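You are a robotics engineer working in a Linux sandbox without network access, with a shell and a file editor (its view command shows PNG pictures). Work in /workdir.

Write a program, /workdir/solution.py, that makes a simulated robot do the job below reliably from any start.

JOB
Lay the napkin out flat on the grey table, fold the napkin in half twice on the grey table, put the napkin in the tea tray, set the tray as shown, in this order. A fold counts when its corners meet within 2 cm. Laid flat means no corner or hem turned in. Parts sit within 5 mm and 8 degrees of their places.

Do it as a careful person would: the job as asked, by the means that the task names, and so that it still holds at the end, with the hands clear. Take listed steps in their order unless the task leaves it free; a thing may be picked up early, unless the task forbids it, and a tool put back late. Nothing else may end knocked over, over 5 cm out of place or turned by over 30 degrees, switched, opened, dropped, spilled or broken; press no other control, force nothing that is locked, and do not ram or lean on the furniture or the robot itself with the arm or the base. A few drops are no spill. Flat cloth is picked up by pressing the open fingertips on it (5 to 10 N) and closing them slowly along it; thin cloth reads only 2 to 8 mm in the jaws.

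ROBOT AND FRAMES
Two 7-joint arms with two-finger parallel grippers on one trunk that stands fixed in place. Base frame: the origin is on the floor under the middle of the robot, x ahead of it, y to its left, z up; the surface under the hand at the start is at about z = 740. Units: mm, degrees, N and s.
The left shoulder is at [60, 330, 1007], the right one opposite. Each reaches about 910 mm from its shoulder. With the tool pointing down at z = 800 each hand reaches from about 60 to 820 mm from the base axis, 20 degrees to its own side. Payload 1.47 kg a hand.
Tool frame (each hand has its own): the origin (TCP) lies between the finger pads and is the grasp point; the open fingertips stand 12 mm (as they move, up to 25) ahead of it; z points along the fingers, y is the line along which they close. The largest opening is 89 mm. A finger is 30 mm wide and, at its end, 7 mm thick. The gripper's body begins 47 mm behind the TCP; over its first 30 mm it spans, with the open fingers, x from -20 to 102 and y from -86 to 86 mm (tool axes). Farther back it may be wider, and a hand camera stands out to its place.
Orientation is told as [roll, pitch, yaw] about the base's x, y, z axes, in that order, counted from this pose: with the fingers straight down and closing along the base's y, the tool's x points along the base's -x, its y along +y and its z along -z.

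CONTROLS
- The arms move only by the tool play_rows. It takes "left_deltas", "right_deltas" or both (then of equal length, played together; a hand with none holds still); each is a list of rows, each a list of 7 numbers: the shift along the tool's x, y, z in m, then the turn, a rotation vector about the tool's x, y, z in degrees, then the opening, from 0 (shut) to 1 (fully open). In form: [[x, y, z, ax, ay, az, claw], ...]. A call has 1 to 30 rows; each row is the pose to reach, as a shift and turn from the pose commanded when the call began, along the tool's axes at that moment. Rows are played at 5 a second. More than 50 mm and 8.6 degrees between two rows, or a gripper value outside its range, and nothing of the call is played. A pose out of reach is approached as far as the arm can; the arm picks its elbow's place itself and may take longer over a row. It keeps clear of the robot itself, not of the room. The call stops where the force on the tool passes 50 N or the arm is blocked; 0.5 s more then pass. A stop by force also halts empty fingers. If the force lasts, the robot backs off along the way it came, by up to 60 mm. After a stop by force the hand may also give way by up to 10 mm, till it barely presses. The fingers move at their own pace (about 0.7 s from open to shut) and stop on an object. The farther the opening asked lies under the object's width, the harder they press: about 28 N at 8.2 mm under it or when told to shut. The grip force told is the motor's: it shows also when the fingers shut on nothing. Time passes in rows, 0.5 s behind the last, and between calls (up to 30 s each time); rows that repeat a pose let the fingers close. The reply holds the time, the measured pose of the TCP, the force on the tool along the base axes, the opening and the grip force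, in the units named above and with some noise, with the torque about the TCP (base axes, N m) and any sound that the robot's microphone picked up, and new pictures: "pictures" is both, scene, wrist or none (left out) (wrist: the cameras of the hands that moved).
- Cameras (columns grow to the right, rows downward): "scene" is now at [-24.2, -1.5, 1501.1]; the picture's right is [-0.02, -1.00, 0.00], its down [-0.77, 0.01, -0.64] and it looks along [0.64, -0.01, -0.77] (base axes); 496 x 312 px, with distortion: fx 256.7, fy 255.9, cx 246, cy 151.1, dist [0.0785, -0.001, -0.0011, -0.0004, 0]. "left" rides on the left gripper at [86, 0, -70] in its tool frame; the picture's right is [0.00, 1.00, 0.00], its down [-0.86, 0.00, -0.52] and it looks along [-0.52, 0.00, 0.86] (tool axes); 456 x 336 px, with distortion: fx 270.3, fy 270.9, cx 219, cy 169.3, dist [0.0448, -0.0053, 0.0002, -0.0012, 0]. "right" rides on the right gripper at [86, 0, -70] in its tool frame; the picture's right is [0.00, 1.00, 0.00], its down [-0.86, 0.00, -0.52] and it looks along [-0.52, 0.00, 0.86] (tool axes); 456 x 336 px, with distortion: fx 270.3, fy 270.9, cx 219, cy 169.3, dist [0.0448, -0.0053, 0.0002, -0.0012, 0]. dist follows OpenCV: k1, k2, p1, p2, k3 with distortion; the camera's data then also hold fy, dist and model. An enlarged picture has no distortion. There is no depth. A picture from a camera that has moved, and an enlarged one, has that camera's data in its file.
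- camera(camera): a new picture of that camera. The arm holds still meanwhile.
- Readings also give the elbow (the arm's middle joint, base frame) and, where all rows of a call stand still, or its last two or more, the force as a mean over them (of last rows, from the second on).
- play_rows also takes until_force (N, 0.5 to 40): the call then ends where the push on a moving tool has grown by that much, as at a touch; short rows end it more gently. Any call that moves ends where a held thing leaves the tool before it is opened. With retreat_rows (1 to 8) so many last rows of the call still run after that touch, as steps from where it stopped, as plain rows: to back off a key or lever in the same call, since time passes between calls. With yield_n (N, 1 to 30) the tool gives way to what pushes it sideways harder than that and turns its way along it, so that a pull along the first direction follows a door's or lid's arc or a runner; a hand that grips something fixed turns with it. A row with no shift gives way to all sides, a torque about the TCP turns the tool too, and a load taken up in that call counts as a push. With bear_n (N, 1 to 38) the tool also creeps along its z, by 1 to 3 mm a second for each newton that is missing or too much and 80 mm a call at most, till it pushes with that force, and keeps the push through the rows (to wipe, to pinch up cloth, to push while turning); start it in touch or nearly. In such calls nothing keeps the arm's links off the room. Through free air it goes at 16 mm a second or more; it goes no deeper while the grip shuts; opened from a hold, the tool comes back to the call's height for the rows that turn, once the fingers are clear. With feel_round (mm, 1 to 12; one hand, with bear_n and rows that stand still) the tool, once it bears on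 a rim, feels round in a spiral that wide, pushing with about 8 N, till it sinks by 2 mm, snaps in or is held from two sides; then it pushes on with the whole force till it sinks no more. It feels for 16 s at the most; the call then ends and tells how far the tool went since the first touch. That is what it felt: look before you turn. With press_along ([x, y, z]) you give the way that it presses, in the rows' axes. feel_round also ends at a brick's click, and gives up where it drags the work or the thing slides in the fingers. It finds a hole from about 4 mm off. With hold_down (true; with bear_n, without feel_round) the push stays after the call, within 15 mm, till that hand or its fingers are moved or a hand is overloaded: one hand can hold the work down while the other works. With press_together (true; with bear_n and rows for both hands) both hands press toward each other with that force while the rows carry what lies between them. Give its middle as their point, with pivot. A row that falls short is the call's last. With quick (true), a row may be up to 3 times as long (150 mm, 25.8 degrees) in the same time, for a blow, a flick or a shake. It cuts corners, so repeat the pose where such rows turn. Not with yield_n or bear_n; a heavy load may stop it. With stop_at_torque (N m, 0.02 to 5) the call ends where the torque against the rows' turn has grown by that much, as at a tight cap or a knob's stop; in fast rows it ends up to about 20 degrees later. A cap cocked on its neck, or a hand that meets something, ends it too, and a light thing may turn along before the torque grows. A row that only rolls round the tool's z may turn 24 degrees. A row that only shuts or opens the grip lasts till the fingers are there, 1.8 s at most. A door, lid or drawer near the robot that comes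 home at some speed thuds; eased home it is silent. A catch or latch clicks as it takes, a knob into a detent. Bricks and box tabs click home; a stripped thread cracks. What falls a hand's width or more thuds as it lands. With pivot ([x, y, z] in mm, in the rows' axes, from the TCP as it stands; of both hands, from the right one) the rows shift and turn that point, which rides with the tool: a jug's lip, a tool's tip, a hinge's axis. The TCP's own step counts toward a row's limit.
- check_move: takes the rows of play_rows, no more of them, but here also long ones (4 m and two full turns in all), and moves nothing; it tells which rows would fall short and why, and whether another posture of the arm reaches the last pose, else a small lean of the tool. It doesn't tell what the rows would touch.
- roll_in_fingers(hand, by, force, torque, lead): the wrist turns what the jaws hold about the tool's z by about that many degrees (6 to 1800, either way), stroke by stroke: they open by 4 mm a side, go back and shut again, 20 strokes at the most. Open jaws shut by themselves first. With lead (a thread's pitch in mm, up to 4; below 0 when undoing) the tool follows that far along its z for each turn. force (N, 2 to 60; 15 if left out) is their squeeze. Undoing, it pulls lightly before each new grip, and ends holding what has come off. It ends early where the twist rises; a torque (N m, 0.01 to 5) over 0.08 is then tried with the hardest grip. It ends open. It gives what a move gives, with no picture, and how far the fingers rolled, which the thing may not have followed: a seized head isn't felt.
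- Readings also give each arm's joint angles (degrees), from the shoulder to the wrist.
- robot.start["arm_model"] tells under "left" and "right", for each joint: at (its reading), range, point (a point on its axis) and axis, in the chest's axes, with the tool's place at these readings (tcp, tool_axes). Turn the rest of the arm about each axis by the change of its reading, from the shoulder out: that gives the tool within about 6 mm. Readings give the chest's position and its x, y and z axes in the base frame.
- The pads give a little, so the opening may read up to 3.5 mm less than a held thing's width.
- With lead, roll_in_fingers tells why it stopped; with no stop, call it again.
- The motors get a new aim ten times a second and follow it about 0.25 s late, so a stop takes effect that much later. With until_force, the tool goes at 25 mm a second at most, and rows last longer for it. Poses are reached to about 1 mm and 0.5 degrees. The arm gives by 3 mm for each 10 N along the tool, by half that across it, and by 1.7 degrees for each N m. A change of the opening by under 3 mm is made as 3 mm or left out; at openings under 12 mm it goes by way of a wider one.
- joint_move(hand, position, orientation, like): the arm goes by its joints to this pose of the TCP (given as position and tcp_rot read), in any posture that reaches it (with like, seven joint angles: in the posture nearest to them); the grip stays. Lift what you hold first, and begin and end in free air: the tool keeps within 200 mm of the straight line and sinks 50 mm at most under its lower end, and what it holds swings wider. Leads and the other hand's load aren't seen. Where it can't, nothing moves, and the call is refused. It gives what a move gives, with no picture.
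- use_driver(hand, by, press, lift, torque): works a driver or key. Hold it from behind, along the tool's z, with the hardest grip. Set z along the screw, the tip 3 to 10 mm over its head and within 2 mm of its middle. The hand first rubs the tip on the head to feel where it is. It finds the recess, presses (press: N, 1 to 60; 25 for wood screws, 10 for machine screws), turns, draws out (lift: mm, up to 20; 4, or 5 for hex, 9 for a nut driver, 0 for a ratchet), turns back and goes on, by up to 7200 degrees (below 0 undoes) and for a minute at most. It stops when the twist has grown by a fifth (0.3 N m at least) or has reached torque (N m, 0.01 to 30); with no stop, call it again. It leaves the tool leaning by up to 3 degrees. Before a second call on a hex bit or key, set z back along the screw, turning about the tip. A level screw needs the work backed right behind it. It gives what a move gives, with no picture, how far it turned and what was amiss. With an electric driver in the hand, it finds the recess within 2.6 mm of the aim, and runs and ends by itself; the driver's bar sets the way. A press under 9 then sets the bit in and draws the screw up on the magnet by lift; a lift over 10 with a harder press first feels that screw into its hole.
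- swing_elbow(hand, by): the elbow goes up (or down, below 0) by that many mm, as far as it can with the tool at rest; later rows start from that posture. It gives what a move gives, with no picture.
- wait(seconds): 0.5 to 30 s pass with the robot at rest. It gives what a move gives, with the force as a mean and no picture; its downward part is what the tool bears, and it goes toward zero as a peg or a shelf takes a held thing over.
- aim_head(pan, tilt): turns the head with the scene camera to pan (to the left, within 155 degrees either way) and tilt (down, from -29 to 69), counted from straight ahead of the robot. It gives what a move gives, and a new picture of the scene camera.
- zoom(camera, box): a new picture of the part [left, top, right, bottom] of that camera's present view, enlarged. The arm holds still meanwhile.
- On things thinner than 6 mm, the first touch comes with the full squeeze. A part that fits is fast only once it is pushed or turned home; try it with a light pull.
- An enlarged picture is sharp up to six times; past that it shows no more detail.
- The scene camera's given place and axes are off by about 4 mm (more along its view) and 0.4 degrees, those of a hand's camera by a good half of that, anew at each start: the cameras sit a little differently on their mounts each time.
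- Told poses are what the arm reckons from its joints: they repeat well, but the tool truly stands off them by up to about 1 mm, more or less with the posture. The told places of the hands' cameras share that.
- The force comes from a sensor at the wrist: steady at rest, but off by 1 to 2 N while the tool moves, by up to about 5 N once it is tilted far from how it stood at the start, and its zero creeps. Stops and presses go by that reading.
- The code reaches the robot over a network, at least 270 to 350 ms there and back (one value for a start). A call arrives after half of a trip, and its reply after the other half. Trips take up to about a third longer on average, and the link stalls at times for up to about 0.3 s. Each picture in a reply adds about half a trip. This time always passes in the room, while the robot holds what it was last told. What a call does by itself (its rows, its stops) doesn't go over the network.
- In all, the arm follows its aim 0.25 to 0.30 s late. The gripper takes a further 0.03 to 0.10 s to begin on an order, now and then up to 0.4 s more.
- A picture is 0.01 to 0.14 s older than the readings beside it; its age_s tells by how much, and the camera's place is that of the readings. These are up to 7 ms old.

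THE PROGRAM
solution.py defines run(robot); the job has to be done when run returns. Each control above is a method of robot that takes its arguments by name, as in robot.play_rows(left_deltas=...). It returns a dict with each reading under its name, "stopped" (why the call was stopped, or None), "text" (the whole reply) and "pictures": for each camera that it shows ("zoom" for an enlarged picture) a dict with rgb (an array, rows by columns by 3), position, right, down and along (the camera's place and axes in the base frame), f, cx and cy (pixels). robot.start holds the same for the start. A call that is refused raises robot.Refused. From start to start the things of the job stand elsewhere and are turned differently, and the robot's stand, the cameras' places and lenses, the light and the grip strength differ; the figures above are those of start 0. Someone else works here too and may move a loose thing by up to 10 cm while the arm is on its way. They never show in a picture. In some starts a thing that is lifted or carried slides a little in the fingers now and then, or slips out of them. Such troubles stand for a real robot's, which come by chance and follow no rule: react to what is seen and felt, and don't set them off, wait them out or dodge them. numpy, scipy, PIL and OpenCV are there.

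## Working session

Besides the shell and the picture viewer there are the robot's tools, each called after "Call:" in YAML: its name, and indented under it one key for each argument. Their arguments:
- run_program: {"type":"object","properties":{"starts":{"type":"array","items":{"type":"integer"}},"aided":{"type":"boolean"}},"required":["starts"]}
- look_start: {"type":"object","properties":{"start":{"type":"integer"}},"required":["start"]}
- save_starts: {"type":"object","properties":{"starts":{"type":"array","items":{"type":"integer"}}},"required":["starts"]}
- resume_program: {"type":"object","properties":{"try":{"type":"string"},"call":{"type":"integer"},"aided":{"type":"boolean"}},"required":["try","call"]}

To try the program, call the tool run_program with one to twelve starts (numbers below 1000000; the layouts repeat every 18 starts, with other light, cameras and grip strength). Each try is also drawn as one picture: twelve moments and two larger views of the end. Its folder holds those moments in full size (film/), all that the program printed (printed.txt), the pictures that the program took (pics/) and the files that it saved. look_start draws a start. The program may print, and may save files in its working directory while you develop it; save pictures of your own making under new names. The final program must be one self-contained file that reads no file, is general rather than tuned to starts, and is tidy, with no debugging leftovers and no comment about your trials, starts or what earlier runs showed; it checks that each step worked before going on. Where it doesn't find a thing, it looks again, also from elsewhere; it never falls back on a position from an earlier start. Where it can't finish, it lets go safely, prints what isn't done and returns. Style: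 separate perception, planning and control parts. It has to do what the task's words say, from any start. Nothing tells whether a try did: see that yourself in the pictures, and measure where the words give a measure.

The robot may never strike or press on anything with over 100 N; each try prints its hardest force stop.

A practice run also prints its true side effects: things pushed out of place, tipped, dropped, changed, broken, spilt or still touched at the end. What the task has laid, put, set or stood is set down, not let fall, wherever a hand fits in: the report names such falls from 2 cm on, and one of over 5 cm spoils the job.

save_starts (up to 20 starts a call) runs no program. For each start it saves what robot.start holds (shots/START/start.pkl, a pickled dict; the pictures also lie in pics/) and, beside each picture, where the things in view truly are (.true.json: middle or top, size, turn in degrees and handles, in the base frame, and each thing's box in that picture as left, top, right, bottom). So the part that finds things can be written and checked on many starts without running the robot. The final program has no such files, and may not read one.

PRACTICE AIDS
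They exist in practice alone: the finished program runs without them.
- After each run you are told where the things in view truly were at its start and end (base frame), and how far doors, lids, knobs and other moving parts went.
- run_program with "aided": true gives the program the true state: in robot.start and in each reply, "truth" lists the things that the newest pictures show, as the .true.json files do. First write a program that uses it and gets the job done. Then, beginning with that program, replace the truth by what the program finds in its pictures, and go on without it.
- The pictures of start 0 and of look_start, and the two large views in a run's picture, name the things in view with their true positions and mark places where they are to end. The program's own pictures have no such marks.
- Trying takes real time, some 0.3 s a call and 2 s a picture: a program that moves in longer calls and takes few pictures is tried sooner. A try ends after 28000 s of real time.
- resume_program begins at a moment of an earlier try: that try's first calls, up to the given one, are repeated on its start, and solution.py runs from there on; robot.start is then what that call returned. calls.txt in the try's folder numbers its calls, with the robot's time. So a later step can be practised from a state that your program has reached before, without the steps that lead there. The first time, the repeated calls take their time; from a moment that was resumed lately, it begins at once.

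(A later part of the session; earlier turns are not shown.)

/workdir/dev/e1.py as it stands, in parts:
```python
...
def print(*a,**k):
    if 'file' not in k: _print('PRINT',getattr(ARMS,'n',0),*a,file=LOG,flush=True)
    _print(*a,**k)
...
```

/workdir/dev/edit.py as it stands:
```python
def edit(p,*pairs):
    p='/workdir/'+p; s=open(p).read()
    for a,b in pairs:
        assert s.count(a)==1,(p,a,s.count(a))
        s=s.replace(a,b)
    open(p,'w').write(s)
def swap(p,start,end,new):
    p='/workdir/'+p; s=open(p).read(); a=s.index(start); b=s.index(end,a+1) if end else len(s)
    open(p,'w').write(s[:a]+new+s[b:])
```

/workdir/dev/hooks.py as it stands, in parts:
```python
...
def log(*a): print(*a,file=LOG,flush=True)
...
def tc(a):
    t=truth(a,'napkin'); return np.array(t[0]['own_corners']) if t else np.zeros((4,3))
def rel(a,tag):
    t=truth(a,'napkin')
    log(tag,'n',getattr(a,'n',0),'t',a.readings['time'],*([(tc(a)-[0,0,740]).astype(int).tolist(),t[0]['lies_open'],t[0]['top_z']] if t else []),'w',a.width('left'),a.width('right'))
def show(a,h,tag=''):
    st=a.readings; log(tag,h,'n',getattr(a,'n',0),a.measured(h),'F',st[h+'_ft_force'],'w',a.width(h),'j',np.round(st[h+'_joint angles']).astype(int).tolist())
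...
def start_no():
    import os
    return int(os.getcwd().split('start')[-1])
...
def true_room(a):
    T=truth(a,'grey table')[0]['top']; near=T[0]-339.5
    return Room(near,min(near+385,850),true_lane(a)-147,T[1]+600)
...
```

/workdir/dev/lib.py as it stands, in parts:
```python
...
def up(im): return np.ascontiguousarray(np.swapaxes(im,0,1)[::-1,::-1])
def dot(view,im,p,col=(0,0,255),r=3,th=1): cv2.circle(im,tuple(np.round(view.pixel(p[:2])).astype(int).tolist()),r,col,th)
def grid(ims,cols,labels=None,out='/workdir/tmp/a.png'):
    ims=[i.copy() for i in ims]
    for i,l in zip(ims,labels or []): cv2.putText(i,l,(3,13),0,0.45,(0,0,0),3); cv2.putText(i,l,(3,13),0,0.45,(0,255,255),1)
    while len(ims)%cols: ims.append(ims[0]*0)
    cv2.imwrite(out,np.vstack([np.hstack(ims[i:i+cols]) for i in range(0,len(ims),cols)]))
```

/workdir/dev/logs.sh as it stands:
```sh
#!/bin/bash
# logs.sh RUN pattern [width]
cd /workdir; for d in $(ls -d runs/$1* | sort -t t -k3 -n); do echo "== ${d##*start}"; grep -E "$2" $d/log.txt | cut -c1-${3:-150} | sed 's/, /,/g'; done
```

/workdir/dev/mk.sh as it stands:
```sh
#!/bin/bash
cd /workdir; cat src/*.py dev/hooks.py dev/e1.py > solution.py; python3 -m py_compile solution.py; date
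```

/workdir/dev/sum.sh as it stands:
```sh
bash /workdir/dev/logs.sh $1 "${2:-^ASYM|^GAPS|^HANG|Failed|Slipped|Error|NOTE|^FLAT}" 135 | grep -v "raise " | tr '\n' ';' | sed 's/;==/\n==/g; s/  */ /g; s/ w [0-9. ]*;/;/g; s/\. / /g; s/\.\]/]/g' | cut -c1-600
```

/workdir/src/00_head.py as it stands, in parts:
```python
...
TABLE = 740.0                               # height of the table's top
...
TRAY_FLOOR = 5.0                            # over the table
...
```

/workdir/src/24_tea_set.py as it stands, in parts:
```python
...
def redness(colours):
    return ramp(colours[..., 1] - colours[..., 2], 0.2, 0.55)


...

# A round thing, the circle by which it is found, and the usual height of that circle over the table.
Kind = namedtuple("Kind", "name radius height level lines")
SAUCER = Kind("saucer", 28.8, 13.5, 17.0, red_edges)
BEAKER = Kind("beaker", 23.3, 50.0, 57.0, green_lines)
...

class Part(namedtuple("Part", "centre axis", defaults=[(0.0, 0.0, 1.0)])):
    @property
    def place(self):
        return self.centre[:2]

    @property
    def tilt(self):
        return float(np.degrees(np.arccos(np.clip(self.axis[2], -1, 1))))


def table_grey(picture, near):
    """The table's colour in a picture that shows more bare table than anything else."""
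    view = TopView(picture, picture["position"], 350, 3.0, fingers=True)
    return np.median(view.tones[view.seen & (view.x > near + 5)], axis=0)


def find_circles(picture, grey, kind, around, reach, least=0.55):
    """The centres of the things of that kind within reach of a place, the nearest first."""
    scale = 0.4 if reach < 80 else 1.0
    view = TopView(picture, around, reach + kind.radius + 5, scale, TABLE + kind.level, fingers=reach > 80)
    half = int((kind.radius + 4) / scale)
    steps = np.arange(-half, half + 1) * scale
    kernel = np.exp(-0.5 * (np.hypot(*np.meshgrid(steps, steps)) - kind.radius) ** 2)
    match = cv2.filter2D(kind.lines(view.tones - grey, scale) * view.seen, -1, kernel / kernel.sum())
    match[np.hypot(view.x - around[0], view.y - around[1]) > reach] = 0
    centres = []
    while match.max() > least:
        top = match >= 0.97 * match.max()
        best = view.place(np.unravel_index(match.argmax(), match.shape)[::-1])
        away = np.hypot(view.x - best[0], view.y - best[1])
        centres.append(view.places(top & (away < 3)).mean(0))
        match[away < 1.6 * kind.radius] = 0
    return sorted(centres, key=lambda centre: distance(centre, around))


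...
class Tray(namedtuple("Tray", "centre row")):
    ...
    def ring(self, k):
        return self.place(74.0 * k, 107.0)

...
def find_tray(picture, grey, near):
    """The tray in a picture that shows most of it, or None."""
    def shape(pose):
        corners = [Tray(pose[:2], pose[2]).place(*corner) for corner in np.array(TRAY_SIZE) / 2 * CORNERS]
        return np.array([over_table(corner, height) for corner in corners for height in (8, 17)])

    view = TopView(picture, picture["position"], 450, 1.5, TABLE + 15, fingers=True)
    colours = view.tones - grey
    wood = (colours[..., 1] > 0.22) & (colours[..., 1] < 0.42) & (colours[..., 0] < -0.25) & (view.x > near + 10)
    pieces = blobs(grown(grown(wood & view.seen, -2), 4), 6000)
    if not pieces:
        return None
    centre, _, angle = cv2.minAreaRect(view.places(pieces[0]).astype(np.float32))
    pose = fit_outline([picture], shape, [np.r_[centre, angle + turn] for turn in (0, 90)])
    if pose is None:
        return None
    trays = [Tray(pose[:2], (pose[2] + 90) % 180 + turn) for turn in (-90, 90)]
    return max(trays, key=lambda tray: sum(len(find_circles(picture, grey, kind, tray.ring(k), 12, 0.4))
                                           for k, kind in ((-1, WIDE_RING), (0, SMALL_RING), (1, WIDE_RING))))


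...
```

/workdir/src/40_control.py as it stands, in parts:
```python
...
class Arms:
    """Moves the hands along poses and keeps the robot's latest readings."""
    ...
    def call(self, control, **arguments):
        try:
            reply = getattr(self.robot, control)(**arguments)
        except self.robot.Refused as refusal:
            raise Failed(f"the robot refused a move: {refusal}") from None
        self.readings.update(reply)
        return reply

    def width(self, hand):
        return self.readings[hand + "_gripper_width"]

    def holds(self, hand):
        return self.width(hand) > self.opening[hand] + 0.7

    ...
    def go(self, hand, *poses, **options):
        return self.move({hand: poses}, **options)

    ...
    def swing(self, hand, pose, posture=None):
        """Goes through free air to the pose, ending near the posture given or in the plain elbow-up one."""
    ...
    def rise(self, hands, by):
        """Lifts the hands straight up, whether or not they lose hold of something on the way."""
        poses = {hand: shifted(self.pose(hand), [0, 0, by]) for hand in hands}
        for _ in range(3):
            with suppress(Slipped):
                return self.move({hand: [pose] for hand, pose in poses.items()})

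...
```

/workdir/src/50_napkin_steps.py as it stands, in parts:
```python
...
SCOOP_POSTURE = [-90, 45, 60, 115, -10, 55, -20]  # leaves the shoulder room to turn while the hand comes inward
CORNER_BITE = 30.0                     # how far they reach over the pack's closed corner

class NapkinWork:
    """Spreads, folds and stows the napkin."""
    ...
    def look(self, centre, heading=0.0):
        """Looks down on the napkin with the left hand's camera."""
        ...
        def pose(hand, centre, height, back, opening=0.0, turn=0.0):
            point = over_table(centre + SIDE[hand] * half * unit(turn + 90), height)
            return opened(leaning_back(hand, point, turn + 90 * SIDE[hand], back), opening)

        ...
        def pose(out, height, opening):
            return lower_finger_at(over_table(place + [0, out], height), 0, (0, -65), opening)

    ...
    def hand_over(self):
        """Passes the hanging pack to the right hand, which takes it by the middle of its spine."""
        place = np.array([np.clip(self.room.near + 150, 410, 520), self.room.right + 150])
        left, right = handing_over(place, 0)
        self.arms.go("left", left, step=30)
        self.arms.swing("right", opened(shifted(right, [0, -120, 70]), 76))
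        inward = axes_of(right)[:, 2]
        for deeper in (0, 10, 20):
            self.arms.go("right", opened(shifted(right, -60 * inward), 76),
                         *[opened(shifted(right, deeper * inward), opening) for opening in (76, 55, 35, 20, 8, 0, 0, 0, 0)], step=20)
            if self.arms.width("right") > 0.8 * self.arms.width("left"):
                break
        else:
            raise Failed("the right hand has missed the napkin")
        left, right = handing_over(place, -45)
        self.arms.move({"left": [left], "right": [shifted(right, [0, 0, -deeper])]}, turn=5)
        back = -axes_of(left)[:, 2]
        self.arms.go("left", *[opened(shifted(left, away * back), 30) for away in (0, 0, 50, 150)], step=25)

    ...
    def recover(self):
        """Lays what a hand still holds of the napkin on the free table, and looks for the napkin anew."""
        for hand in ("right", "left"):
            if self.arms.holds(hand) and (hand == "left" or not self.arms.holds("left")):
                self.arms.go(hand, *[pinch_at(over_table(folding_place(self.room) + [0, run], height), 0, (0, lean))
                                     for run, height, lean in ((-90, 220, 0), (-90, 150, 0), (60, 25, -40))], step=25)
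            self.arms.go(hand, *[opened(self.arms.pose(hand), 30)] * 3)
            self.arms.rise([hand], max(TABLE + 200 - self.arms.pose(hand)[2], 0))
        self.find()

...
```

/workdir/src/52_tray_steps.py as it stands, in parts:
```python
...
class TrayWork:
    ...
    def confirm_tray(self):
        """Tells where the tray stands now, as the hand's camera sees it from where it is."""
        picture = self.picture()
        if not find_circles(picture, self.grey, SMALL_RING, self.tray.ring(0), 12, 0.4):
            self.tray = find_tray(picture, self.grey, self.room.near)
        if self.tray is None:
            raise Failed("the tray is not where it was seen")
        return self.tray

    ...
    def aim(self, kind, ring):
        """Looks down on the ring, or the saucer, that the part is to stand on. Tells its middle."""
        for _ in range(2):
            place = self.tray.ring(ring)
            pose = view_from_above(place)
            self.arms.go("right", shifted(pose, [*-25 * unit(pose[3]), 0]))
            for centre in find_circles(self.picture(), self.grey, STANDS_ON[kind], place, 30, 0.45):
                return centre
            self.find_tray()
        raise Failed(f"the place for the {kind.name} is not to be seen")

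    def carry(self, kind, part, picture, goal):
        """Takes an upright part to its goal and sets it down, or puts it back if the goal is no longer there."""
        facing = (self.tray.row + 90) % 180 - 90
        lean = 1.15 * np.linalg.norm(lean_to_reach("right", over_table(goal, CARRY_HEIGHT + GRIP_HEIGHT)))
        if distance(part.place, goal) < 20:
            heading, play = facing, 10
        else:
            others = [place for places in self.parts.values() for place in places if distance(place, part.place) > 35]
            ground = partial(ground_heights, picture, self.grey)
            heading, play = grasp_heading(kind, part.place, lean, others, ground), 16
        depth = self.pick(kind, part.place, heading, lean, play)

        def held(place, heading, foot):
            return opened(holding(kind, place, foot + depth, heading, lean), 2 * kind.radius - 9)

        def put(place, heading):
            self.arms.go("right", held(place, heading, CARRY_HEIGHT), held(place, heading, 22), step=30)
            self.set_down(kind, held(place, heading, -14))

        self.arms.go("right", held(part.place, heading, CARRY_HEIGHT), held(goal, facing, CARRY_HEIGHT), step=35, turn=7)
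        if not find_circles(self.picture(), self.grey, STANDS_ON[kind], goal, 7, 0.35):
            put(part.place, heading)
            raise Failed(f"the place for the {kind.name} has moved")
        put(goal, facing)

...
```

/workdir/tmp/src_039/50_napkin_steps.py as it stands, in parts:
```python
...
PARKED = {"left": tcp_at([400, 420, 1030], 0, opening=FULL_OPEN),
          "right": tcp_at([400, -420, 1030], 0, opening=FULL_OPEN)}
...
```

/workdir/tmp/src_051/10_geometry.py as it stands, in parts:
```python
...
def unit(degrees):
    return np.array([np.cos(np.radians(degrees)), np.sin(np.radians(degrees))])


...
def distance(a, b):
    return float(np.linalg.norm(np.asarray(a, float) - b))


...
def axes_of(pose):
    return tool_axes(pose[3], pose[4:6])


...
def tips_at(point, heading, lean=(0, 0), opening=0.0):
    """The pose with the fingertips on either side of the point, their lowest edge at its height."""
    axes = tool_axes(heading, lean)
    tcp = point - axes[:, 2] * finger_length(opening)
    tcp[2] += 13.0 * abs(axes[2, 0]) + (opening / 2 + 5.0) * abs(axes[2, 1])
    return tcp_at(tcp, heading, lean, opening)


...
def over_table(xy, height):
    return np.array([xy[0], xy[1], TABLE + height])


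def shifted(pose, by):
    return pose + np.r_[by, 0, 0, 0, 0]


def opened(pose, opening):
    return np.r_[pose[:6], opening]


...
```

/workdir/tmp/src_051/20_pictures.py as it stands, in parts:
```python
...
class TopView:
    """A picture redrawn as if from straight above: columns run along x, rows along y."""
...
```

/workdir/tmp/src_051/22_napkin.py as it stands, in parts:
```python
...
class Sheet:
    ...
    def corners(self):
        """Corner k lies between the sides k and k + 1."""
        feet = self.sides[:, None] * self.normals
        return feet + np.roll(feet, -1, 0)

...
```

```bash
cd /workdir; bash dev/sum.sh 057 "^GAPS|^HANG|Failed|Slipped|Error|NOTE|^FLAT|^PRINT|STOPPED"
```

```text
== 180;FLAT 99 [291 295 296 295] [1 1 1 1];GAPS1 [5.1 4.1] [[-1,5,0],[0,4,1]];GAPS2 8.1 [[0,0,0],[2,6,5],[-1,4,0],[0,8,1]];HANG [[64,-8,-112],[60,6,-107],[67,-18,-109],[61,-11,-113]] 3.2;GAPS3 7.3 [[1,-6,1],[0,0,0],[6,-3,2],[0,-7,1]];PRINT 284 Done: the napkin lies folded in the tray,and the tray is set.
== 181;FLAT 59 [292 295 292 294] [1 1 1 8];GAPS1 [5.1 8.8] [[-1,5,0],[2,5,7]];GAPS2 6.2 [[-1,-2,2],[0,3,3],[0,0,0],[0,4,1]];PRINT 118 Not done: the napkin is not folded and stowed,and the tray is not set,because the hands would meet.
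== 183;FLAT 59 [291 294 292 292] [7 1 1 4];GAPS1 [8.7 3.7] [[-1,5,7],[1,2,3]];GAPS2 9.9 [[-1,3,2],[1,9,4],[0,0,0],[0,3,1]];HANG [[68,0,-106],[62,20,-101],[75,-7,-103],[68,-5,-107]] 2.8;GAPS3 9.0 [[2,-7,1],[0,0,0],[8,-4,1],[3,-7,2]];PRINT 165 Trying again: the saucer is not where it was seen.;PRINT 170 Trying again: the saucer is not where it was seen.;PRINT 175 Trying again: the saucer is not where it was seen.;PRINT 180 Not done: the tray is not fully set,because the saucer is not where it was seen.
== 185;FLAT 59 [287 294 294 292] [13 1 1 1];GAPS1 [14.4 2.2] [[3,1,14],[0,2,1]];GAPS2 9.3 [[0,0,0],[-1,6,7],[0,3,0],[-1,5,0]];HANG [[70,9,-105],[58,31,-98],[72,-8,-101],[65,-8,-108]] 2.9;GAPS3 13.7 [[1,-11,2],[0,0,0],[1,-7,3],[-3,-13,3]];PRINT 233 Done: the napkin lies folded in the tray,and the tray is set.
== 187;FLAT 72 [291 290 294 290] [1 1 1 1];GAPS1 [5.9 5 ] [[-3,-5,1],[0,-5,0]];GAPS2 10.2 [[0,4,2],[3,1,5],[0,0,0],[-1,-6,0]];HANG [[52,2,-127],[48,12,-125],[62,-13,-120],[58,-12,-124]] 2.9;GAPS3 12.5 [[2,-3,1],[0,0,0],[12,3,2],[10,-2,1]];PRINT 257 Done: the napkin lies folded in the tray,and the tray is set.
== 188;FLAT 98 [295 294 286 286] [ 2 1 1 11];GAPS1 [ 3.2 14.4] [[-1,0,3],[7,6,11]];GAPS2 17.5 [[2,-3,16],[3,-3,17],[0,0,0],[7,6,11]];HANG [[82,14,-101],[73,30,-93],[77,-13,-96],[79,-5,-97]] 2.9;GAPS3 11.0 [[0,0,0],[1,11,0],[-2,5,5],[1,2,0]];PRINT 213 Trying again: the beaker is not in the fingers.;PRINT 294 Done: the napkin lies folded in the tray,and the tray is set.
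== 189;FLAT 67 [292 294 291 294] [1 1 1 1];GAPS1 [4.6 3.6] [[-1,4,2],[2,3,0]];GAPS2 7.2 [[-2,1,2],[0,6,4],[0,0,0],[2,3,1]];HANG [[72,10,-108],[64,22,-98],[74,-5,-102],[69,-2,-107]] 2.8;GAPS3 11.2 [[2,-11,1],[0,0,0],[5,-6,2],[-1,-11,2]];STOPPED 165 stopped in row 9 (right hand): the held thing left the tool; the commanded pose is now the measured one;PRINT 166 Trying again: what was held has slipped out.;PRINT 253 Done: the napkin lies folded in the tray,and the tray is set.
== 190;FLAT 109 [292 293 293 287] [11 1 1 1];GAPS1 [11.7 9.1] [[1,4,11],[0,9,1]];GAPS2 14.5 [[3,-6,3],[4,-1,13],[0,0,0],[0,6,1]];HANG [[62,20,-104],[42,40,-99],[63,0,-103],[59,0,-105]] 3.1;GAPS3 11.8 [[0,-10,1],[0,0,0],[-1,-5,9],[-3,-7,9]];PRINT 289 Done: the napkin lies folded in the tray,and the tray is set.
== 191;FLAT 68 [289 293 293 295] [4 1 1 1];GAPS1 [6.7 4 ] [[-5,-4,2],[0,-4,0]];GAPS2 7.1 [[0,-3,2],[5,-3,4],[0,0,0],[0,-5,1]];HANG [[63,0,-111],[61,9,-105],[68,-18,-102],[63,-18,-108]] 2.5;GAPS3 9.5 [[-1,-9,3],[0,0,0],[5,-2,3],[1,-8,3]];PRINT 242 Done: the napkin lies folded in the tray,and the tray is set.
== 193;FLAT 78 [290 295 291 294] [1 1 1 1];STOPPED 93 stopped in row 1 (left hand): the held thing left the tool; the commanded pose is now the measured one;FLAT 117 [293 293 293 293] [1 1 1 1];GAPS1 [1.7 2.2] [[-1,-1,1],[2,-1,0]];GAPS2 11.4 [[0,1,6],[0,3,9],[0,0,0],[1,-4,0]];HANG [[59,11,-111],[57,26,-104],[65,0,-106],[59,1,-111]] 2.9;GAPS3 10.0 [[-2,-6,1],[0,0,0],[5,-2,7],[0,-6,7]];PRINT 285 Done: the napkin lies folded in the tray,and the tray is set.
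== 195;FLAT 64 [292 292 283 279] [ 2 1 1 10];GAPS1 [ 3 18.5] [[-2,-2,1],[11,11,10]];GAPS2 17.9 [[0,-2,15],[1,-2,16],[0,0,0],[11,10,10]];HANG [[68,6,-108],[61,19,-106],[67,-19,-105],[56,-6,-104]] 2.8;GAPS3 14.2 [[1,-3,1],[0,0,0],[0,-2,12],[-10,-1,2]];PRINT 238 Done: the napkin lies folded in the tray,and the tray is set.
== 197;FLAT 57 [291 293 295 293] [1 1 1 1];GAPS1 [6.2 3.6] [[-1,6,1],[-2,3,0]];GAPS2 8.3 [[0,0,0],[2,7,4],[1,5,0],[0,7,0]];HANG [[62,13,-111],[56,20,-106],[64,-18,-105],[59,-17,-109]] 2.8;GAPS3 9.2 [[2,-8,1],[0,0,0],[5,-2,1],[0,-9,2]];PRINT 242 Done: the napkin lies folded in the tray,and the tray is set.;
```

```bash
cd /workdir && tail -4 runs/057_start181/log.txt | cut -c1-170; tail -12 runs/057_start181/calls.txt | tr '\n' ';'; echo; grep -A40 "^GAPS3" runs/057_start183/log.txt | cut -c1-170 | sed 's/array//g; s/  */ /g'; grep -B6 -A6 "^PRINT 213" runs/057_start188/log.txt | cut -c1-170 | sed 's/array//g; s/  */ /g';  grep -B4 -A7 "^PRINT 166" runs/057_start189/log.txt | cut -c1-170| sed 's/array//g; s/  */ /g'; grep -B3 -A4 "^STOPPED 93" runs/057_start193/log.txt | cut -c1-170| sed 's/array//g; s/  */ /g'
```

```text
sheet [470.8 343.3] [152.6 149.2] 44.4 6.0 4.9 True 0
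scoop True n 109 t 245.5 [[470, 238, 3], [467, 244, 5], [469, 240, 1], [467, 243, 2]] 0.27 754.0 w 4.8 88.8
lift_pack n 110 t 248.6 [[439, 333, 35], [438, 326, 43], [431, 342, 39], [435, 338, 40]] 0.09 986.0 w 4.3 88.8
PRINT 118 Not done: the napkin is not folded and stowed, and the tray is not set, because the hands would meet.
109 245.5 s play_rows;110 248.6 s play_rows;111 251.8 s play_rows;112 254.5 s joint_move;113 255.9 s play_rows;114 266.4 s play_rows;115 281.2 s play_rows;116 295.9 s play_rows;117 297.5 s play_rows;118 298.8 s play_rows;119 302.1 s joint_move;120 303.5 s play_rows;
GAPS3 9.0 [[2, -7, 1], [0, 0, 0], [8, -4, 1], [3, -7, 2]]
survey n 126 t 311.9 Tray(centre=([ 532.9, -259.5]), row=np.float64(0.15412907656467212)) w 88.5
survey n 132 t 323.6 [([533.2, -25.6]), ([ 343.9, -191.3])] w 88.5
locate n 136 t 330.3 saucer [532.6 -30.6] 0 w 88.5
pick n 139 t 340.1 saucer 2.7 w 57.7
carry n 145 t 351.5 saucer None w 66.9
locate n 147 t 353.4 saucer [ 604.6 -155.4] 0 w 88.8
set_part n 147 t 353.4 saucer w 88.8
survey n 149 t 356.4 [([ 343.8, -191.4])] w 88.8
locate n 153 t 362.6 saucer [ 344.2 -195.3] 0 w 88.8
pick n 156 t 371.3 saucer 11.4 w 57.7
carry n 162 t 384.6 saucer None w 66.9
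PRINT 165 Trying again: the saucer is not where it was seen.
survey n 167 t 391.8 [([ 458.8, -153.3])] w 88.8
PRINT 170 Trying again: the saucer is not where it was seen.
survey n 172 t 400.1 [([ 458.8, -153.5])] w 88.8
PRINT 175 Trying again: the saucer is not where it was seen.
survey n 177 t 408.8 [([ 458.9, -153.4])] w 88.8
PRINT 180 Not done: the tray is not fully set, because the saucer is not where it was seen.
pick n 195 t 461.2 saucer 11.2 w 57.9
carry n 201 t 473.9 saucer None w 66.9
locate n 203 t 475.8 saucer [ 679.7 -165.8] 0 w 89.0
set_part n 203 t 475.8 saucer w 89.0
survey n 205 t 478.2 [([ 541.7, -280. ]), ([ 541.7, -348. ])] w 89.0
locate n 209 t 484.9 beaker [ 542.3 -280.3] 0 w 89.0
PRINT 213 Trying again: the beaker is not in the fingers.
survey n 216 t 503.5 [([ 533.8, -221.6]), ([ 541.8, -348.1])] w 89.0
locate n 220 t 511.6 beaker [ 534.3 -222.7] 0 w 89.0
pick n 223 t 521.2 beaker 32.6 w 47.7
carry n 229 t 533.4 beaker None w 55.0
locate n 231 t 535.2 beaker [ 825.9 -176.8] 0 w 89.0
set_part n 231 t 535.2 beaker w 89.0
survey n 157 t 374.3 [([ 341.6, -184.2])] w 88.8
locate n 161 t 380.8 saucer [ 340.4 -186.3] 0 w 88.8
pick n 164 t 392.3 saucer 11.4 w 57.6
STOPPED 165 stopped in row 9 (right hand): the held thing left the tool; the commanded pose is now the measured one
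PRINT 166 Trying again: what was held has slipped out.
survey n 169 t 400.4 [([ 379.1, -200. ])] w 88.8
locate n 173 t 405.9 saucer [ 378.1 -202. ] 0 w 88.8
pick n 176 t 416.7 saucer 1.9 w 57.6
carry n 182 t 428.0 saucer None w 66.8
locate n 184 t 430.5 saucer [ 468.9 -259.1] 0 w 88.8
set_part n 184 t 430.5 saucer w 88.8
survey n 186 t 433.8 [([ 339.9, -368.8]), ([ 339.7, -436.9])] w 88.8
look n 84 t 190.3 [[442, 313, 1], [732, 321, 1], [735, 26, 1], [444, 19, 1]] 0.99 748.0 w 88.7 88.7
sheet [587.1 170.8] [288.2 294.2] 0.9 5.2 2.4 True 2
ASYM 90 true [ 4. -0.] seen [-4, 12] w 2.1 2.1
STOPPED 93 stopped in row 1 (left hand): the held thing left the tool; the commanded pose is now the measured one
look n 99 t 229.4 [[446, 315, 1], [736, 317, 1], [734, 27, 1], [445, 24, 1]] 0.98 749.0 w 88.7 88.7
sheet [588.7 171.5] [289.4 292.3] -0.2 5.8 2.8 True 2
look n 105 t 239.8 [[403, 288, 1], [691, 299, 1], [701, 7, 1], [408, -7, -1]] 0.99 748.0 w 88.7 88.7
sheet [548.5 147.8] [294.7 288.8] 1.8 6.9 2.6 False 2
```

```bash
cd /workdir && cat dev/lib.py; cat > tmp/q.py <<'EOF'
exec(open('/workdir/dev/lib.py').read())
d='/workdir/runs/057_start183/'
P=lambda n:pickle.load(open(d+f'pic_{n:03d}.pkl','rb'))['pic']
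grey=table_grey(P(149),266)
ims=[];L=[]
for n,c in ((147,(604,-155)),(164,(457,-157)),(169,(457,-157))):
    p=P(n); ims.append(p['rgb'][:,:,::-1].copy()); L.append(str(n))
    v=TopView(p,c,65,0.4,TABLE+17); ims.append(up(v.rgb[:,:,::-1].copy())); L.append('')
    ims.append(up(cv2.cvtColor((redness(v.tones-grey)*255).astype(np.uint8),cv2.COLOR_GRAY2BGR))); L.append('')
    for l in (0.55,0.5,0.45,0.4,0.3): 
        r=find_circles(p,grey,SAUCER,np.array(c),45,l)
        if r: print(n,l,r); break
grid(ims,3,L)
EOF
python3 tmp/q.py
```

```text
import glob,pickle,sys,os
exec(''.join(open(f).read() for f in sorted(glob.glob('/workdir/src/*.py'))))
np.set_printoptions(precision=1,suppress=True,linewidth=200)
def up(im): return np.ascontiguousarray(np.swapaxes(im,0,1)[::-1,::-1])
def dot(view,im,p,col=(0,0,255),r=3,th=1): cv2.circle(im,tuple(np.round(view.pixel(p[:2])).astype(int).tolist()),r,col,th)
def grid(ims,cols,labels=None,out='/workdir/tmp/a.png'):
    ims=[i.copy() for i in ims]
    for i,l in zip(ims,labels or []): cv2.putText(i,l,(3,13),0,0.45,(0,0,0),3); cv2.putText(i,l,(3,13),0,0.45,(0,255,255),1)
    while len(ims)%cols: ims.append(ims[0]*0)
    cv2.imwrite(out,np.vstack([np.hstack(ims[i:i+cols]) for i in range(0,len(ims),cols)]))
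147 0.55 [array([ 604.6, -155.3])]
164 0.5 [array([ 459.2, -156.2])]
169 0.5 [array([ 459.4, -156.2])]Traceback (most recent call last):
  File "/workdir/tmp/q.py", line 13, in <module>
    grid(ims,3,L)
    ~~~~^^^^^^^^^
  File "<string>", line 10, in grid
    return _nx.concatenate(arrs, 1, dtype=dtype, casting=casting)
           ~~~~~~~~~~~~~~~^^^^^^^^^^^^^^^^^^^^^^^^^^^^^^^^^^^^^^^
ValueError: all the input array dimensions except for the concatenation axis must match exactly, but along dimension 0, the array at index 0 has size 336 and the array at index 1 has size 325
```

View /workdir/tmp/a.png

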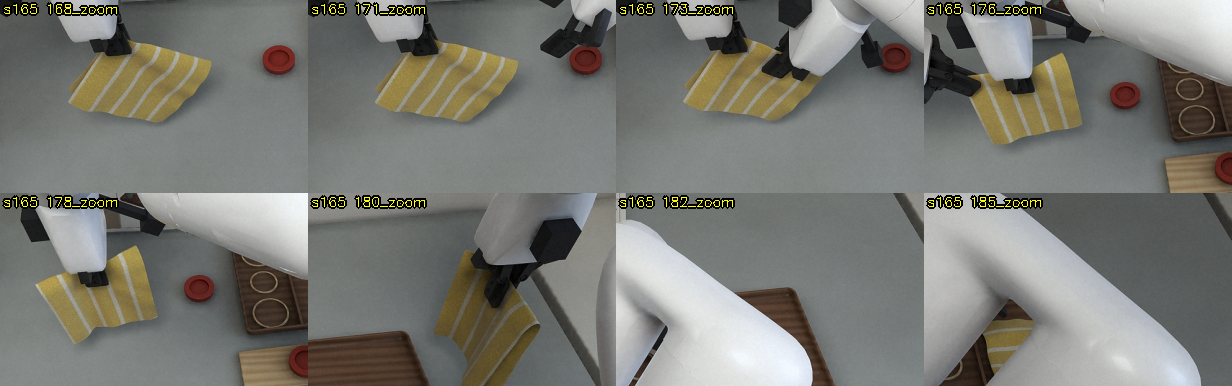

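```bash
cd /workdir && sed -i 's/    ims=\[i.copy() for i in ims\]/    H=max(i.shape[0] for i in ims); W=max(i.shape[1] for i in ims); ims=[np.pad(i,((0,H-i.shape[0]),(0,W-i.shape[1]),(0,0))) for i in ims]/' dev/lib.py && sed -i 's/,(169,(457,-157))//' tmp/q.py && python3 tmp/q.py
```

```text
147 0.55 [array([ 604.6, -155.3])]
164 0.5 [array([ 459.2, -156.2])]
```

View /workdir/tmp/a.png

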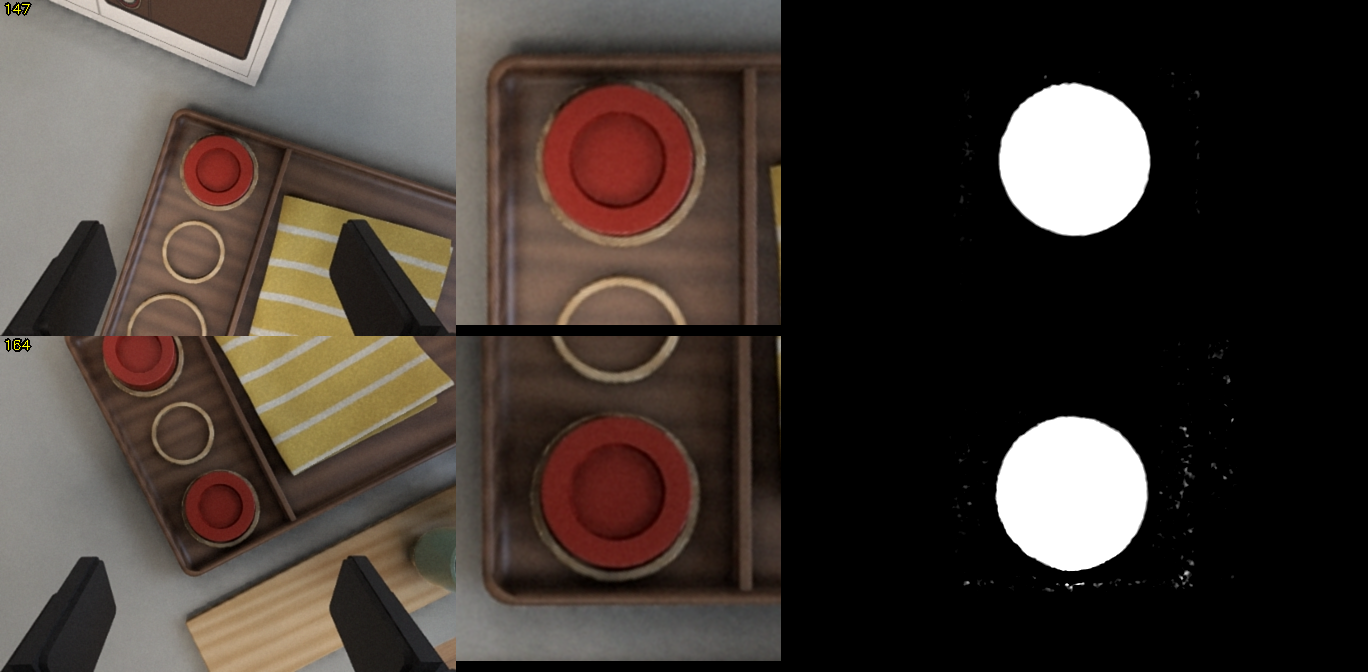

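```bash
cd /workdir && cat > dev/margins.py <<'EOF'
exec(open('/workdir/dev/lib.py').read())
from multiprocessing import Pool
NAMES={'red saucer':SAUCER,'green tea beaker':BEAKER}
def score(p,grey,kind,c,reach):
    lo,hi=0.05,1.0; best=None
    for _ in range(6):
        m=(lo+hi)/2; r=[x for x in find_circles(p,grey,kind,c,reach,m) if distance(x,c)<12]
        if r: lo=m; best=r[0]
        else: hi=m
    return lo,(distance(best,c) if best is not None else 99)
def one(d):
    out=[]; grey=None
    for f in sorted(glob.glob(d+'/pic_*.pkl')):
        D=pickle.load(open(f,'rb')); p=D['pic']; T=D['truth'] or []; h=p['position'][2]-740
        if p['along'][2]>-0.97 or p['position'][1]>100 and h>400: continue
        tb=[t for t in T if t['name']=='grey table']; 
        if abs(h-520)<15 and p['position'][1]<-250 and grey is None: grey=table_grey(p,tb[0]['top'][0]-339.5)
        if grey is None: continue
        P=[(NAMES[t['name']],np.array(t['centre'])) for t in T if t['name'] in NAMES and 'centre' in t]
        for k,c in P:
            if k is SAUCER and any(k2 is BEAKER and distance(c[:2],c2[:2])<20 for k2,c2 in P): continue
            if abs(h-250)<15 and distance(c[:2],p['position'][:2])<35: out.append((d[-3:],f[-7:-4],'close',k.name,*score(p,grey,k,c[:2],20)))
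            if abs(h-520)<15 and distance(c[:2],p['position'][:2])<300 and int(f[-7:-4])%3==0: out.append((d[-3:],f[-7:-4],'far',k.name,*score(p,grey,k,c[:2],85)))
        if abs(h-520)<15:
            for k in (SAUCER,BEAKER):
                for l in (0.6,0.55,0.5,0.45,0.4,0.35,0.3):
                    r=[x for x in find_circles(p,grey,k,p['position'][:2],420,l) if x[0]>tb[0]['top'][0]-339 and all(distance(x,c[:2])>25 for k2,c in P if k2 is k)]
                    if r: out.append((d[-3:],f[-7:-4],'false',k.name,l,0)); break
    return out
R=sum(Pool(8).map(one,[d for r in sys.argv[1].split(',') for d in glob.glob(f'/workdir/runs/{r}_*')]),[])
for w in ('close','far','false'):
    for k in ('saucer','beaker'):
        r=sorted([x for x in R if x[2]==w and x[3]==k],key=lambda x:x[4]*(-1 if w=='false' else 1))
        if r: print(w,k,len(r),'median',round(np.median([x[4] for x in r]),2),'err',np.percentile([x[5] for x in r],[50,90,100]),[(x[0],x[1],round(x[4],2)) for x in r[:6]])
EOF
nproc; time python3 dev/margins.py 057
```

```text
2
close saucer 69 median 0.81 err [1.1 2.3 3. ] [('183', '179', 0.51), ('183', '169', 0.53), ('183', '174', 0.53), ('183', '164', 0.54), ('183', '153', 0.57), ('183', '147', 0.6)]
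close beaker 62 median 0.91 err [1.2 2.2 2.4] [('180', '238', 0.76), ('193', '239', 0.79), ('187', '200', 0.82), ('188', '237', 0.84), ('195', '192', 0.85), ('191', '179', 0.85)]
far saucer 47 median 0.82 err [2.5 5.2 7.4] [('195', '171', 0.55), ('183', '177', 0.55), ('193', '201', 0.57), ('187', '162', 0.57), ('183', '177', 0.57), ('188', '216', 0.57)]
far beaker 75 median 0.91 err [2.3 4.5 7.9] [('185', '183', 0.73), ('185', '225', 0.78), ('185', '132', 0.79), ('185', '126', 0.81), ('197', '198', 0.82), ('180', '234', 0.82)]
false beaker 65 median 0.3 err [0. 0. 0.] [('180', '136', 0.45), ('180', '166', 0.45), ('180', '172', 0.45), ('180', '189', 0.45), ('180', '206', 0.45), ('180', '234', 0.45)]
real	2m42.975s
user	4m19.289s
sys	0m35.615s
```

```bash
cd /workdir && ls runs/057_start180 | grep -v pkl | tr '\n' ' '; python3 - <<'EOF'
exec(open('dev/edit.py').read())
swap('src/24_tea_set.py','# A round thing, the circle','\n\nclass Part','''# A round thing and the circle by which it is found: that circle's usual height over the table,
# the filter that brings it out, and how much of it has to show.
Kind = namedtuple("Kind", "name radius height level lines least")
SAUCER = Kind("saucer", 28.8, 13.5, 17.0, red_edges, 0.33)
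BEAKER = Kind("beaker", 23.3, 50.0, 57.0, green_lines, 0.58)
CADDY = Kind("caddy", 22.0, 60.0, 65.0, None, None)
WIDE_RING = Kind("wide ring", 32.4, 2.0, TRAY_FLOOR + 2, brass_lines, 0.36)
SMALL_RING = Kind("small ring", 25.4, 2.0, TRAY_FLOOR + 2, brass_lines, 0.36)
''')
edit('src/24_tea_set.py',
("around, reach, least=0.55):","around, reach):"),("match.max() > least:","match.max() > kind.least:"),
("tray.ring(k), 12, 0.4))","tray.ring(k), 12))"),
("0.2, 0.55)","0.3, 0.7)"))
edit('src/52_tray_steps.py',("self.tray.ring(0), 12, 0.4)","self.tray.ring(0), 12)"),("place, 30, 0.45)","place, 30)"),("goal, 7, 0.35)","goal, 7)"))
edit('src/50_napkin_steps.py',
("""            if self.arms.width("right") > 0.8 * self.arms.width("left"):
                break
        else:
            raise""","""            if self.arms.width("right") > PACK_THICKNESS:
                break
        if not self.arms.holds("right"):
            raise"""),
("CORNER_BITE = 30.0  ","PACK_THICKNESS = 2.3                   # the least that all four layers read in the jaws\nCORNER_BITE = 30.0  "),
("""            self.arms.go(hand, *[opened(self.arms.pose(hand), 30)] * 3)
            self.arms.rise([hand], max(TABLE + 200 - self.arms.pose(hand)[2], 0))
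""","""            pose = opened(self.arms.pose(hand), 30)
            self.arms.go(hand, pose, pose, shifted(pose, -80 * axes_of(pose)[:, 2]), step=25)
            self.arms.swing(hand, PARKED[hand])
"""))
s=open('dev/margins.py').read().replace("find_circles(p,grey,kind,c,reach,m)","find_circles(p,grey,kind._replace(least=m),c,reach)").replace("find_circles(p,grey,k,p['position'][:2],420,l)","find_circles(p,grey,k._replace(least=l),p['position'][:2],420)")
s=s.replace("NAMES={'red saucer':SAUCER,'green tea beaker':BEAKER}","NAMES={'red saucer':SAUCER,'green tea beaker':BEAKER}; ONLY=sys.argv[2:]").replace("        for k,c in P:\n","        for k,c in P:\n            if ONLY and k.name not in ONLY: continue\n").replace("            for k in (SAUCER,BEAKER):\n","            for k in (SAUCER,BEAKER):\n                if ONLY and k.name not in ONLY: continue\n").replace('Pool(8)','Pool(2)')
open('dev/margins.py','w').write(s)
EOF
python3 dev/margins.py 057 saucer
```

```text
calls.txt film film.png log.txt pics printed.txt solution.py close saucer 69 median 0.85 err [1.1 2.3 3. ] [('183', '179', 0.61), ('183', '164', 0.64), ('183', '169', 0.64), ('183', '174', 0.64), ('183', '153', 0.7), ('183', '147', 0.72)]
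far saucer 47 median 0.76 err [2.4 5.1 7.4] [('191', '105', 0.58), ('191', '141', 0.58), ('191', '135', 0.6), ('193', '201', 0.63), ('183', '177', 0.63), ('181', '096', 0.64)]
```

```bash
cd /workdir && cat > tmp/q.py <<'EOF'
exec(open('/workdir/dev/lib.py').read())
ims=[];L=[]
for s,k in ((195,3),(188,3),(185,0)):
    d=f'/workdir/runs/057_start{s}/'; t=open(d+'log.txt').read(); n=int(t.split('FLAT ')[1].split()[0])
    fs=[f for f in sorted(glob.glob(d+'look_*.pkl')) if int(f[-7:-4])<=n]
    for f in fs[-8:]:
        D=pickle.load(open(f,'rb')); T=[t for t in D['truth'] if t['name']=='napkin'][0]; q=np.array(T['own_corners'][k])
        v=TopView(D['pic'],q[:2]+[20,20 if k==3 else -20],62,0.8); im=v.rgb[:,:,::-1].copy(); dot(v,im,q,r=2); ims.append(up(im)); L.append(f'{s} {f[-7:-4]} z{int(q[2]-740)}')
grid(ims,8,L)
EOF
python3 tmp/q.py
```

```text
(no output)
```

View /workdir/tmp/a.png

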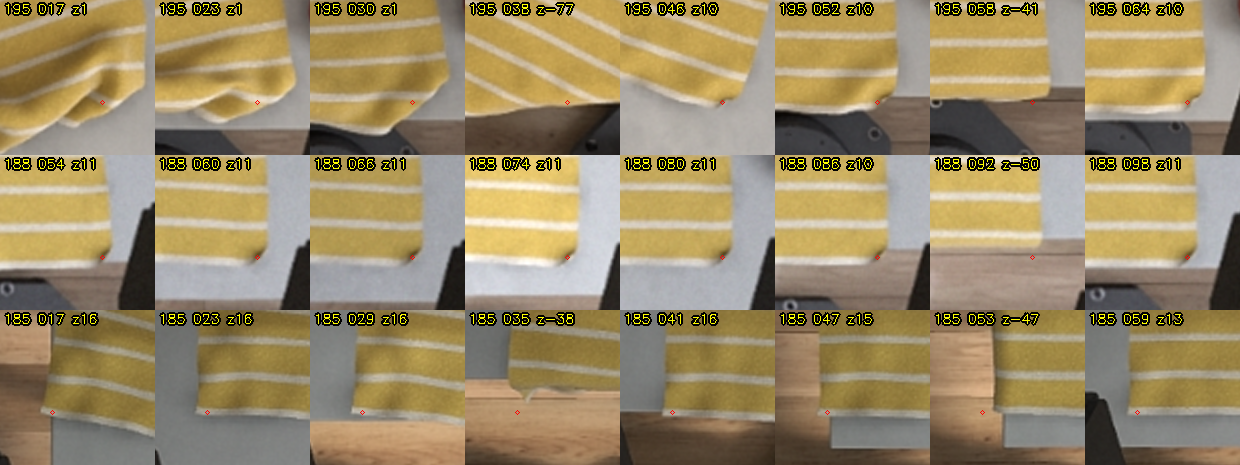

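```bash
cd /workdir && cat > dev/e1.py <<'EOF'
@guarded
def run(robot):
    a=Arms(robot); w=NapkinWork(a); a.call('camera',camera='scene'); w.room=true_room(a); s=start_no()
    w.look(tc(a).mean(0)[:2]); S=w.sheet; c=S.corners[2]; inward=unit(45+S.angle); log(c)
    def tips(i,h): return tips_at(over_table(c+i*inward,h),45+S.angle-90,(0,0),0)
    a.go('left',PARKED['left'])
    a.go('right',tips(35,100),tips(35,12))
    a.go('right',tips(35,4),tips(4,4),step=6); rel(a,'skim'); show(a,'right')
    a.go('right',*[tips(4,3)]*8,bear_n=6); rel(a,'press'); show(a,'right')
    a.rise(['right'],60); rel(a,'up')
    a.call('wait',seconds=3); rel(a,'wait')
    a.go('right',tips(12,12)); a.go('right',*[tips(12,3)]*8,bear_n=15); rel(a,'press'); a.rise(['right'],60); rel(a,'up')
    w.look(S.centre)
EOF
bash dev/mk.sh
```

```text
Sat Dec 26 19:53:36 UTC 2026
```

Call:
resume_program:
  try: "057_start195"
  call: 64
  aided: true

```text
start 195: the program ran to its end; ended at 169 s after 11 calls; force stops 1, the hardest at 50 N; side effects: tt cloth is still touched; picture: runs/058_start195/film.png
truly, at the start (base frame, mm): napkin middle [566.0, 354.0, 758.0], its own corners [[534.0, 374.0, 741.0], [585.0, 438.0, 748.0], [691.0, 336.0, 741.0], [519.0, 277.0, 741.0]], 33% lying open; grey table top [650.0, -85.0, 740.0], turned 90.0 degrees; tea tray top [597.0, -349.0, 745.0], turned -88.0 degrees; tea tray middle [596.0, -299.0, 749.0], turned -88.0 degrees; red saucer middle [406.0, -66.0, 752.0], turned 90.0 degrees; green tea beaker middle [408.0, -279.0, 774.0], turned -156.0 degrees; red saucer middle [396.0, -193.0, 756.0], turned -91.0 degrees; green tea beaker middle [416.0, -488.0, 765.0], turned 171.0 degrees; copper tea caddy middle [408.0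, -416.0, 779.0], turned 85.0 degrees
truly, at the end (base frame, mm): napkin middle [464.0, 138.0, 741.0], its own corners [[314.0, 278.0, 742.0], [606.0, 289.0, 741.0], [613.0, -3.0, 741.0], [320.0, -10.0, 743.0]], 99% lying open; grey table top [650.0, -85.0, 740.0], turned 90.0 degrees; tea tray middle [596.0, -299.0, 749.0], turned -88.0 degrees; red saucer middle [406.0, -66.0, 752.0], turned 90.0 degrees; green tea beaker middle [408.0, -279.0, 774.0], turned -156.0 degrees; red saucer middle [396.0, -193.0, 756.0], turned -91.0 degrees; green tea beaker middle [416.0, -488.0, 765.0], turned 171.0 degrees; copper tea caddy middle [408.0, -416.0, 779.0], turned 85.0 degrees; cup board middle [394.0, -257.0, 744.0], turned -91.0 degrees
EXC
```

```bash
cd /workdir && cut -c1-150 runs/058_*/log.txt | sed 's/, /,/g'
```

```text
look n 3 t 147.8 [[314,278,2],[606,289,1],[613,-3,1],[330,0,10]] 0.99 750.0 w 88.8 88.8
sheet [468.1 136.2] [294.4 287.1] 1.4 5.2 7.2 True 2
[324.6 -11. ]
skim n 6 t 158.5 [[314,278,2],[606,289,1],[613,-3,1],[319,-11,3]] 0.99 749.0 w 88.8 0.0
 right n 6 [327.1  -7.2 768.1 -43.3   0.1   0.1   0. ] F [-0.1,-0.1,-0.2] w 0.0 j [4,18,45,139,-25,30,112]
press n 7 t 161.0 [[314,278,2],[606,289,1],[613,-3,1],[320,-11,0]] 0.99 749.0 w 88.8 0.0
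 right n 7 [327.9  -7.6 765.9 -43.9   0.1  -0.1   0. ] F [-0.6,-0.7,6.9] w 0.0 j [4,18,44,139,-26,30,113]
up n 8 t 162.3 [[314,278,2],[606,289,1],[613,-3,1],[322,-9,9]] 0.99 749.0 w 88.8 0.0
wait n 9 t 166.1 [[314,278,2],[606,289,1],[613,-3,1],[322,-9,9]] 0.99 749.0 w 88.8 0.0
STOPPED 11 stopped in row 3 (right hand): the force on the tool passed its limit at 50 N (the readings are from after the stop); the commanded pose is
            ~~~~^^^^^^^^^^^^^^^^^^^^^^^^^^^^^^^^^^^
  File "solution.py",line 876,in go
    return self.move({hand: poses},**options)
           ~~~~~~~~~^^^^^^^^^^^^^^^^^^^^^^^^^^
  File "solution.py",line 873,in move
    return self.play(rows,**options)
           ~~~~~~~~~^^^^^^^^^^^^^^^^^
  File "solution.py",line 894,in play
    raise Failed("a move was stopped: " + reply["stopped"])
<run_path>.Failed: a move was stopped: stopped in row 3 (right hand): the force on the tool passed its limit at 50 N (the readings are from after the 
```

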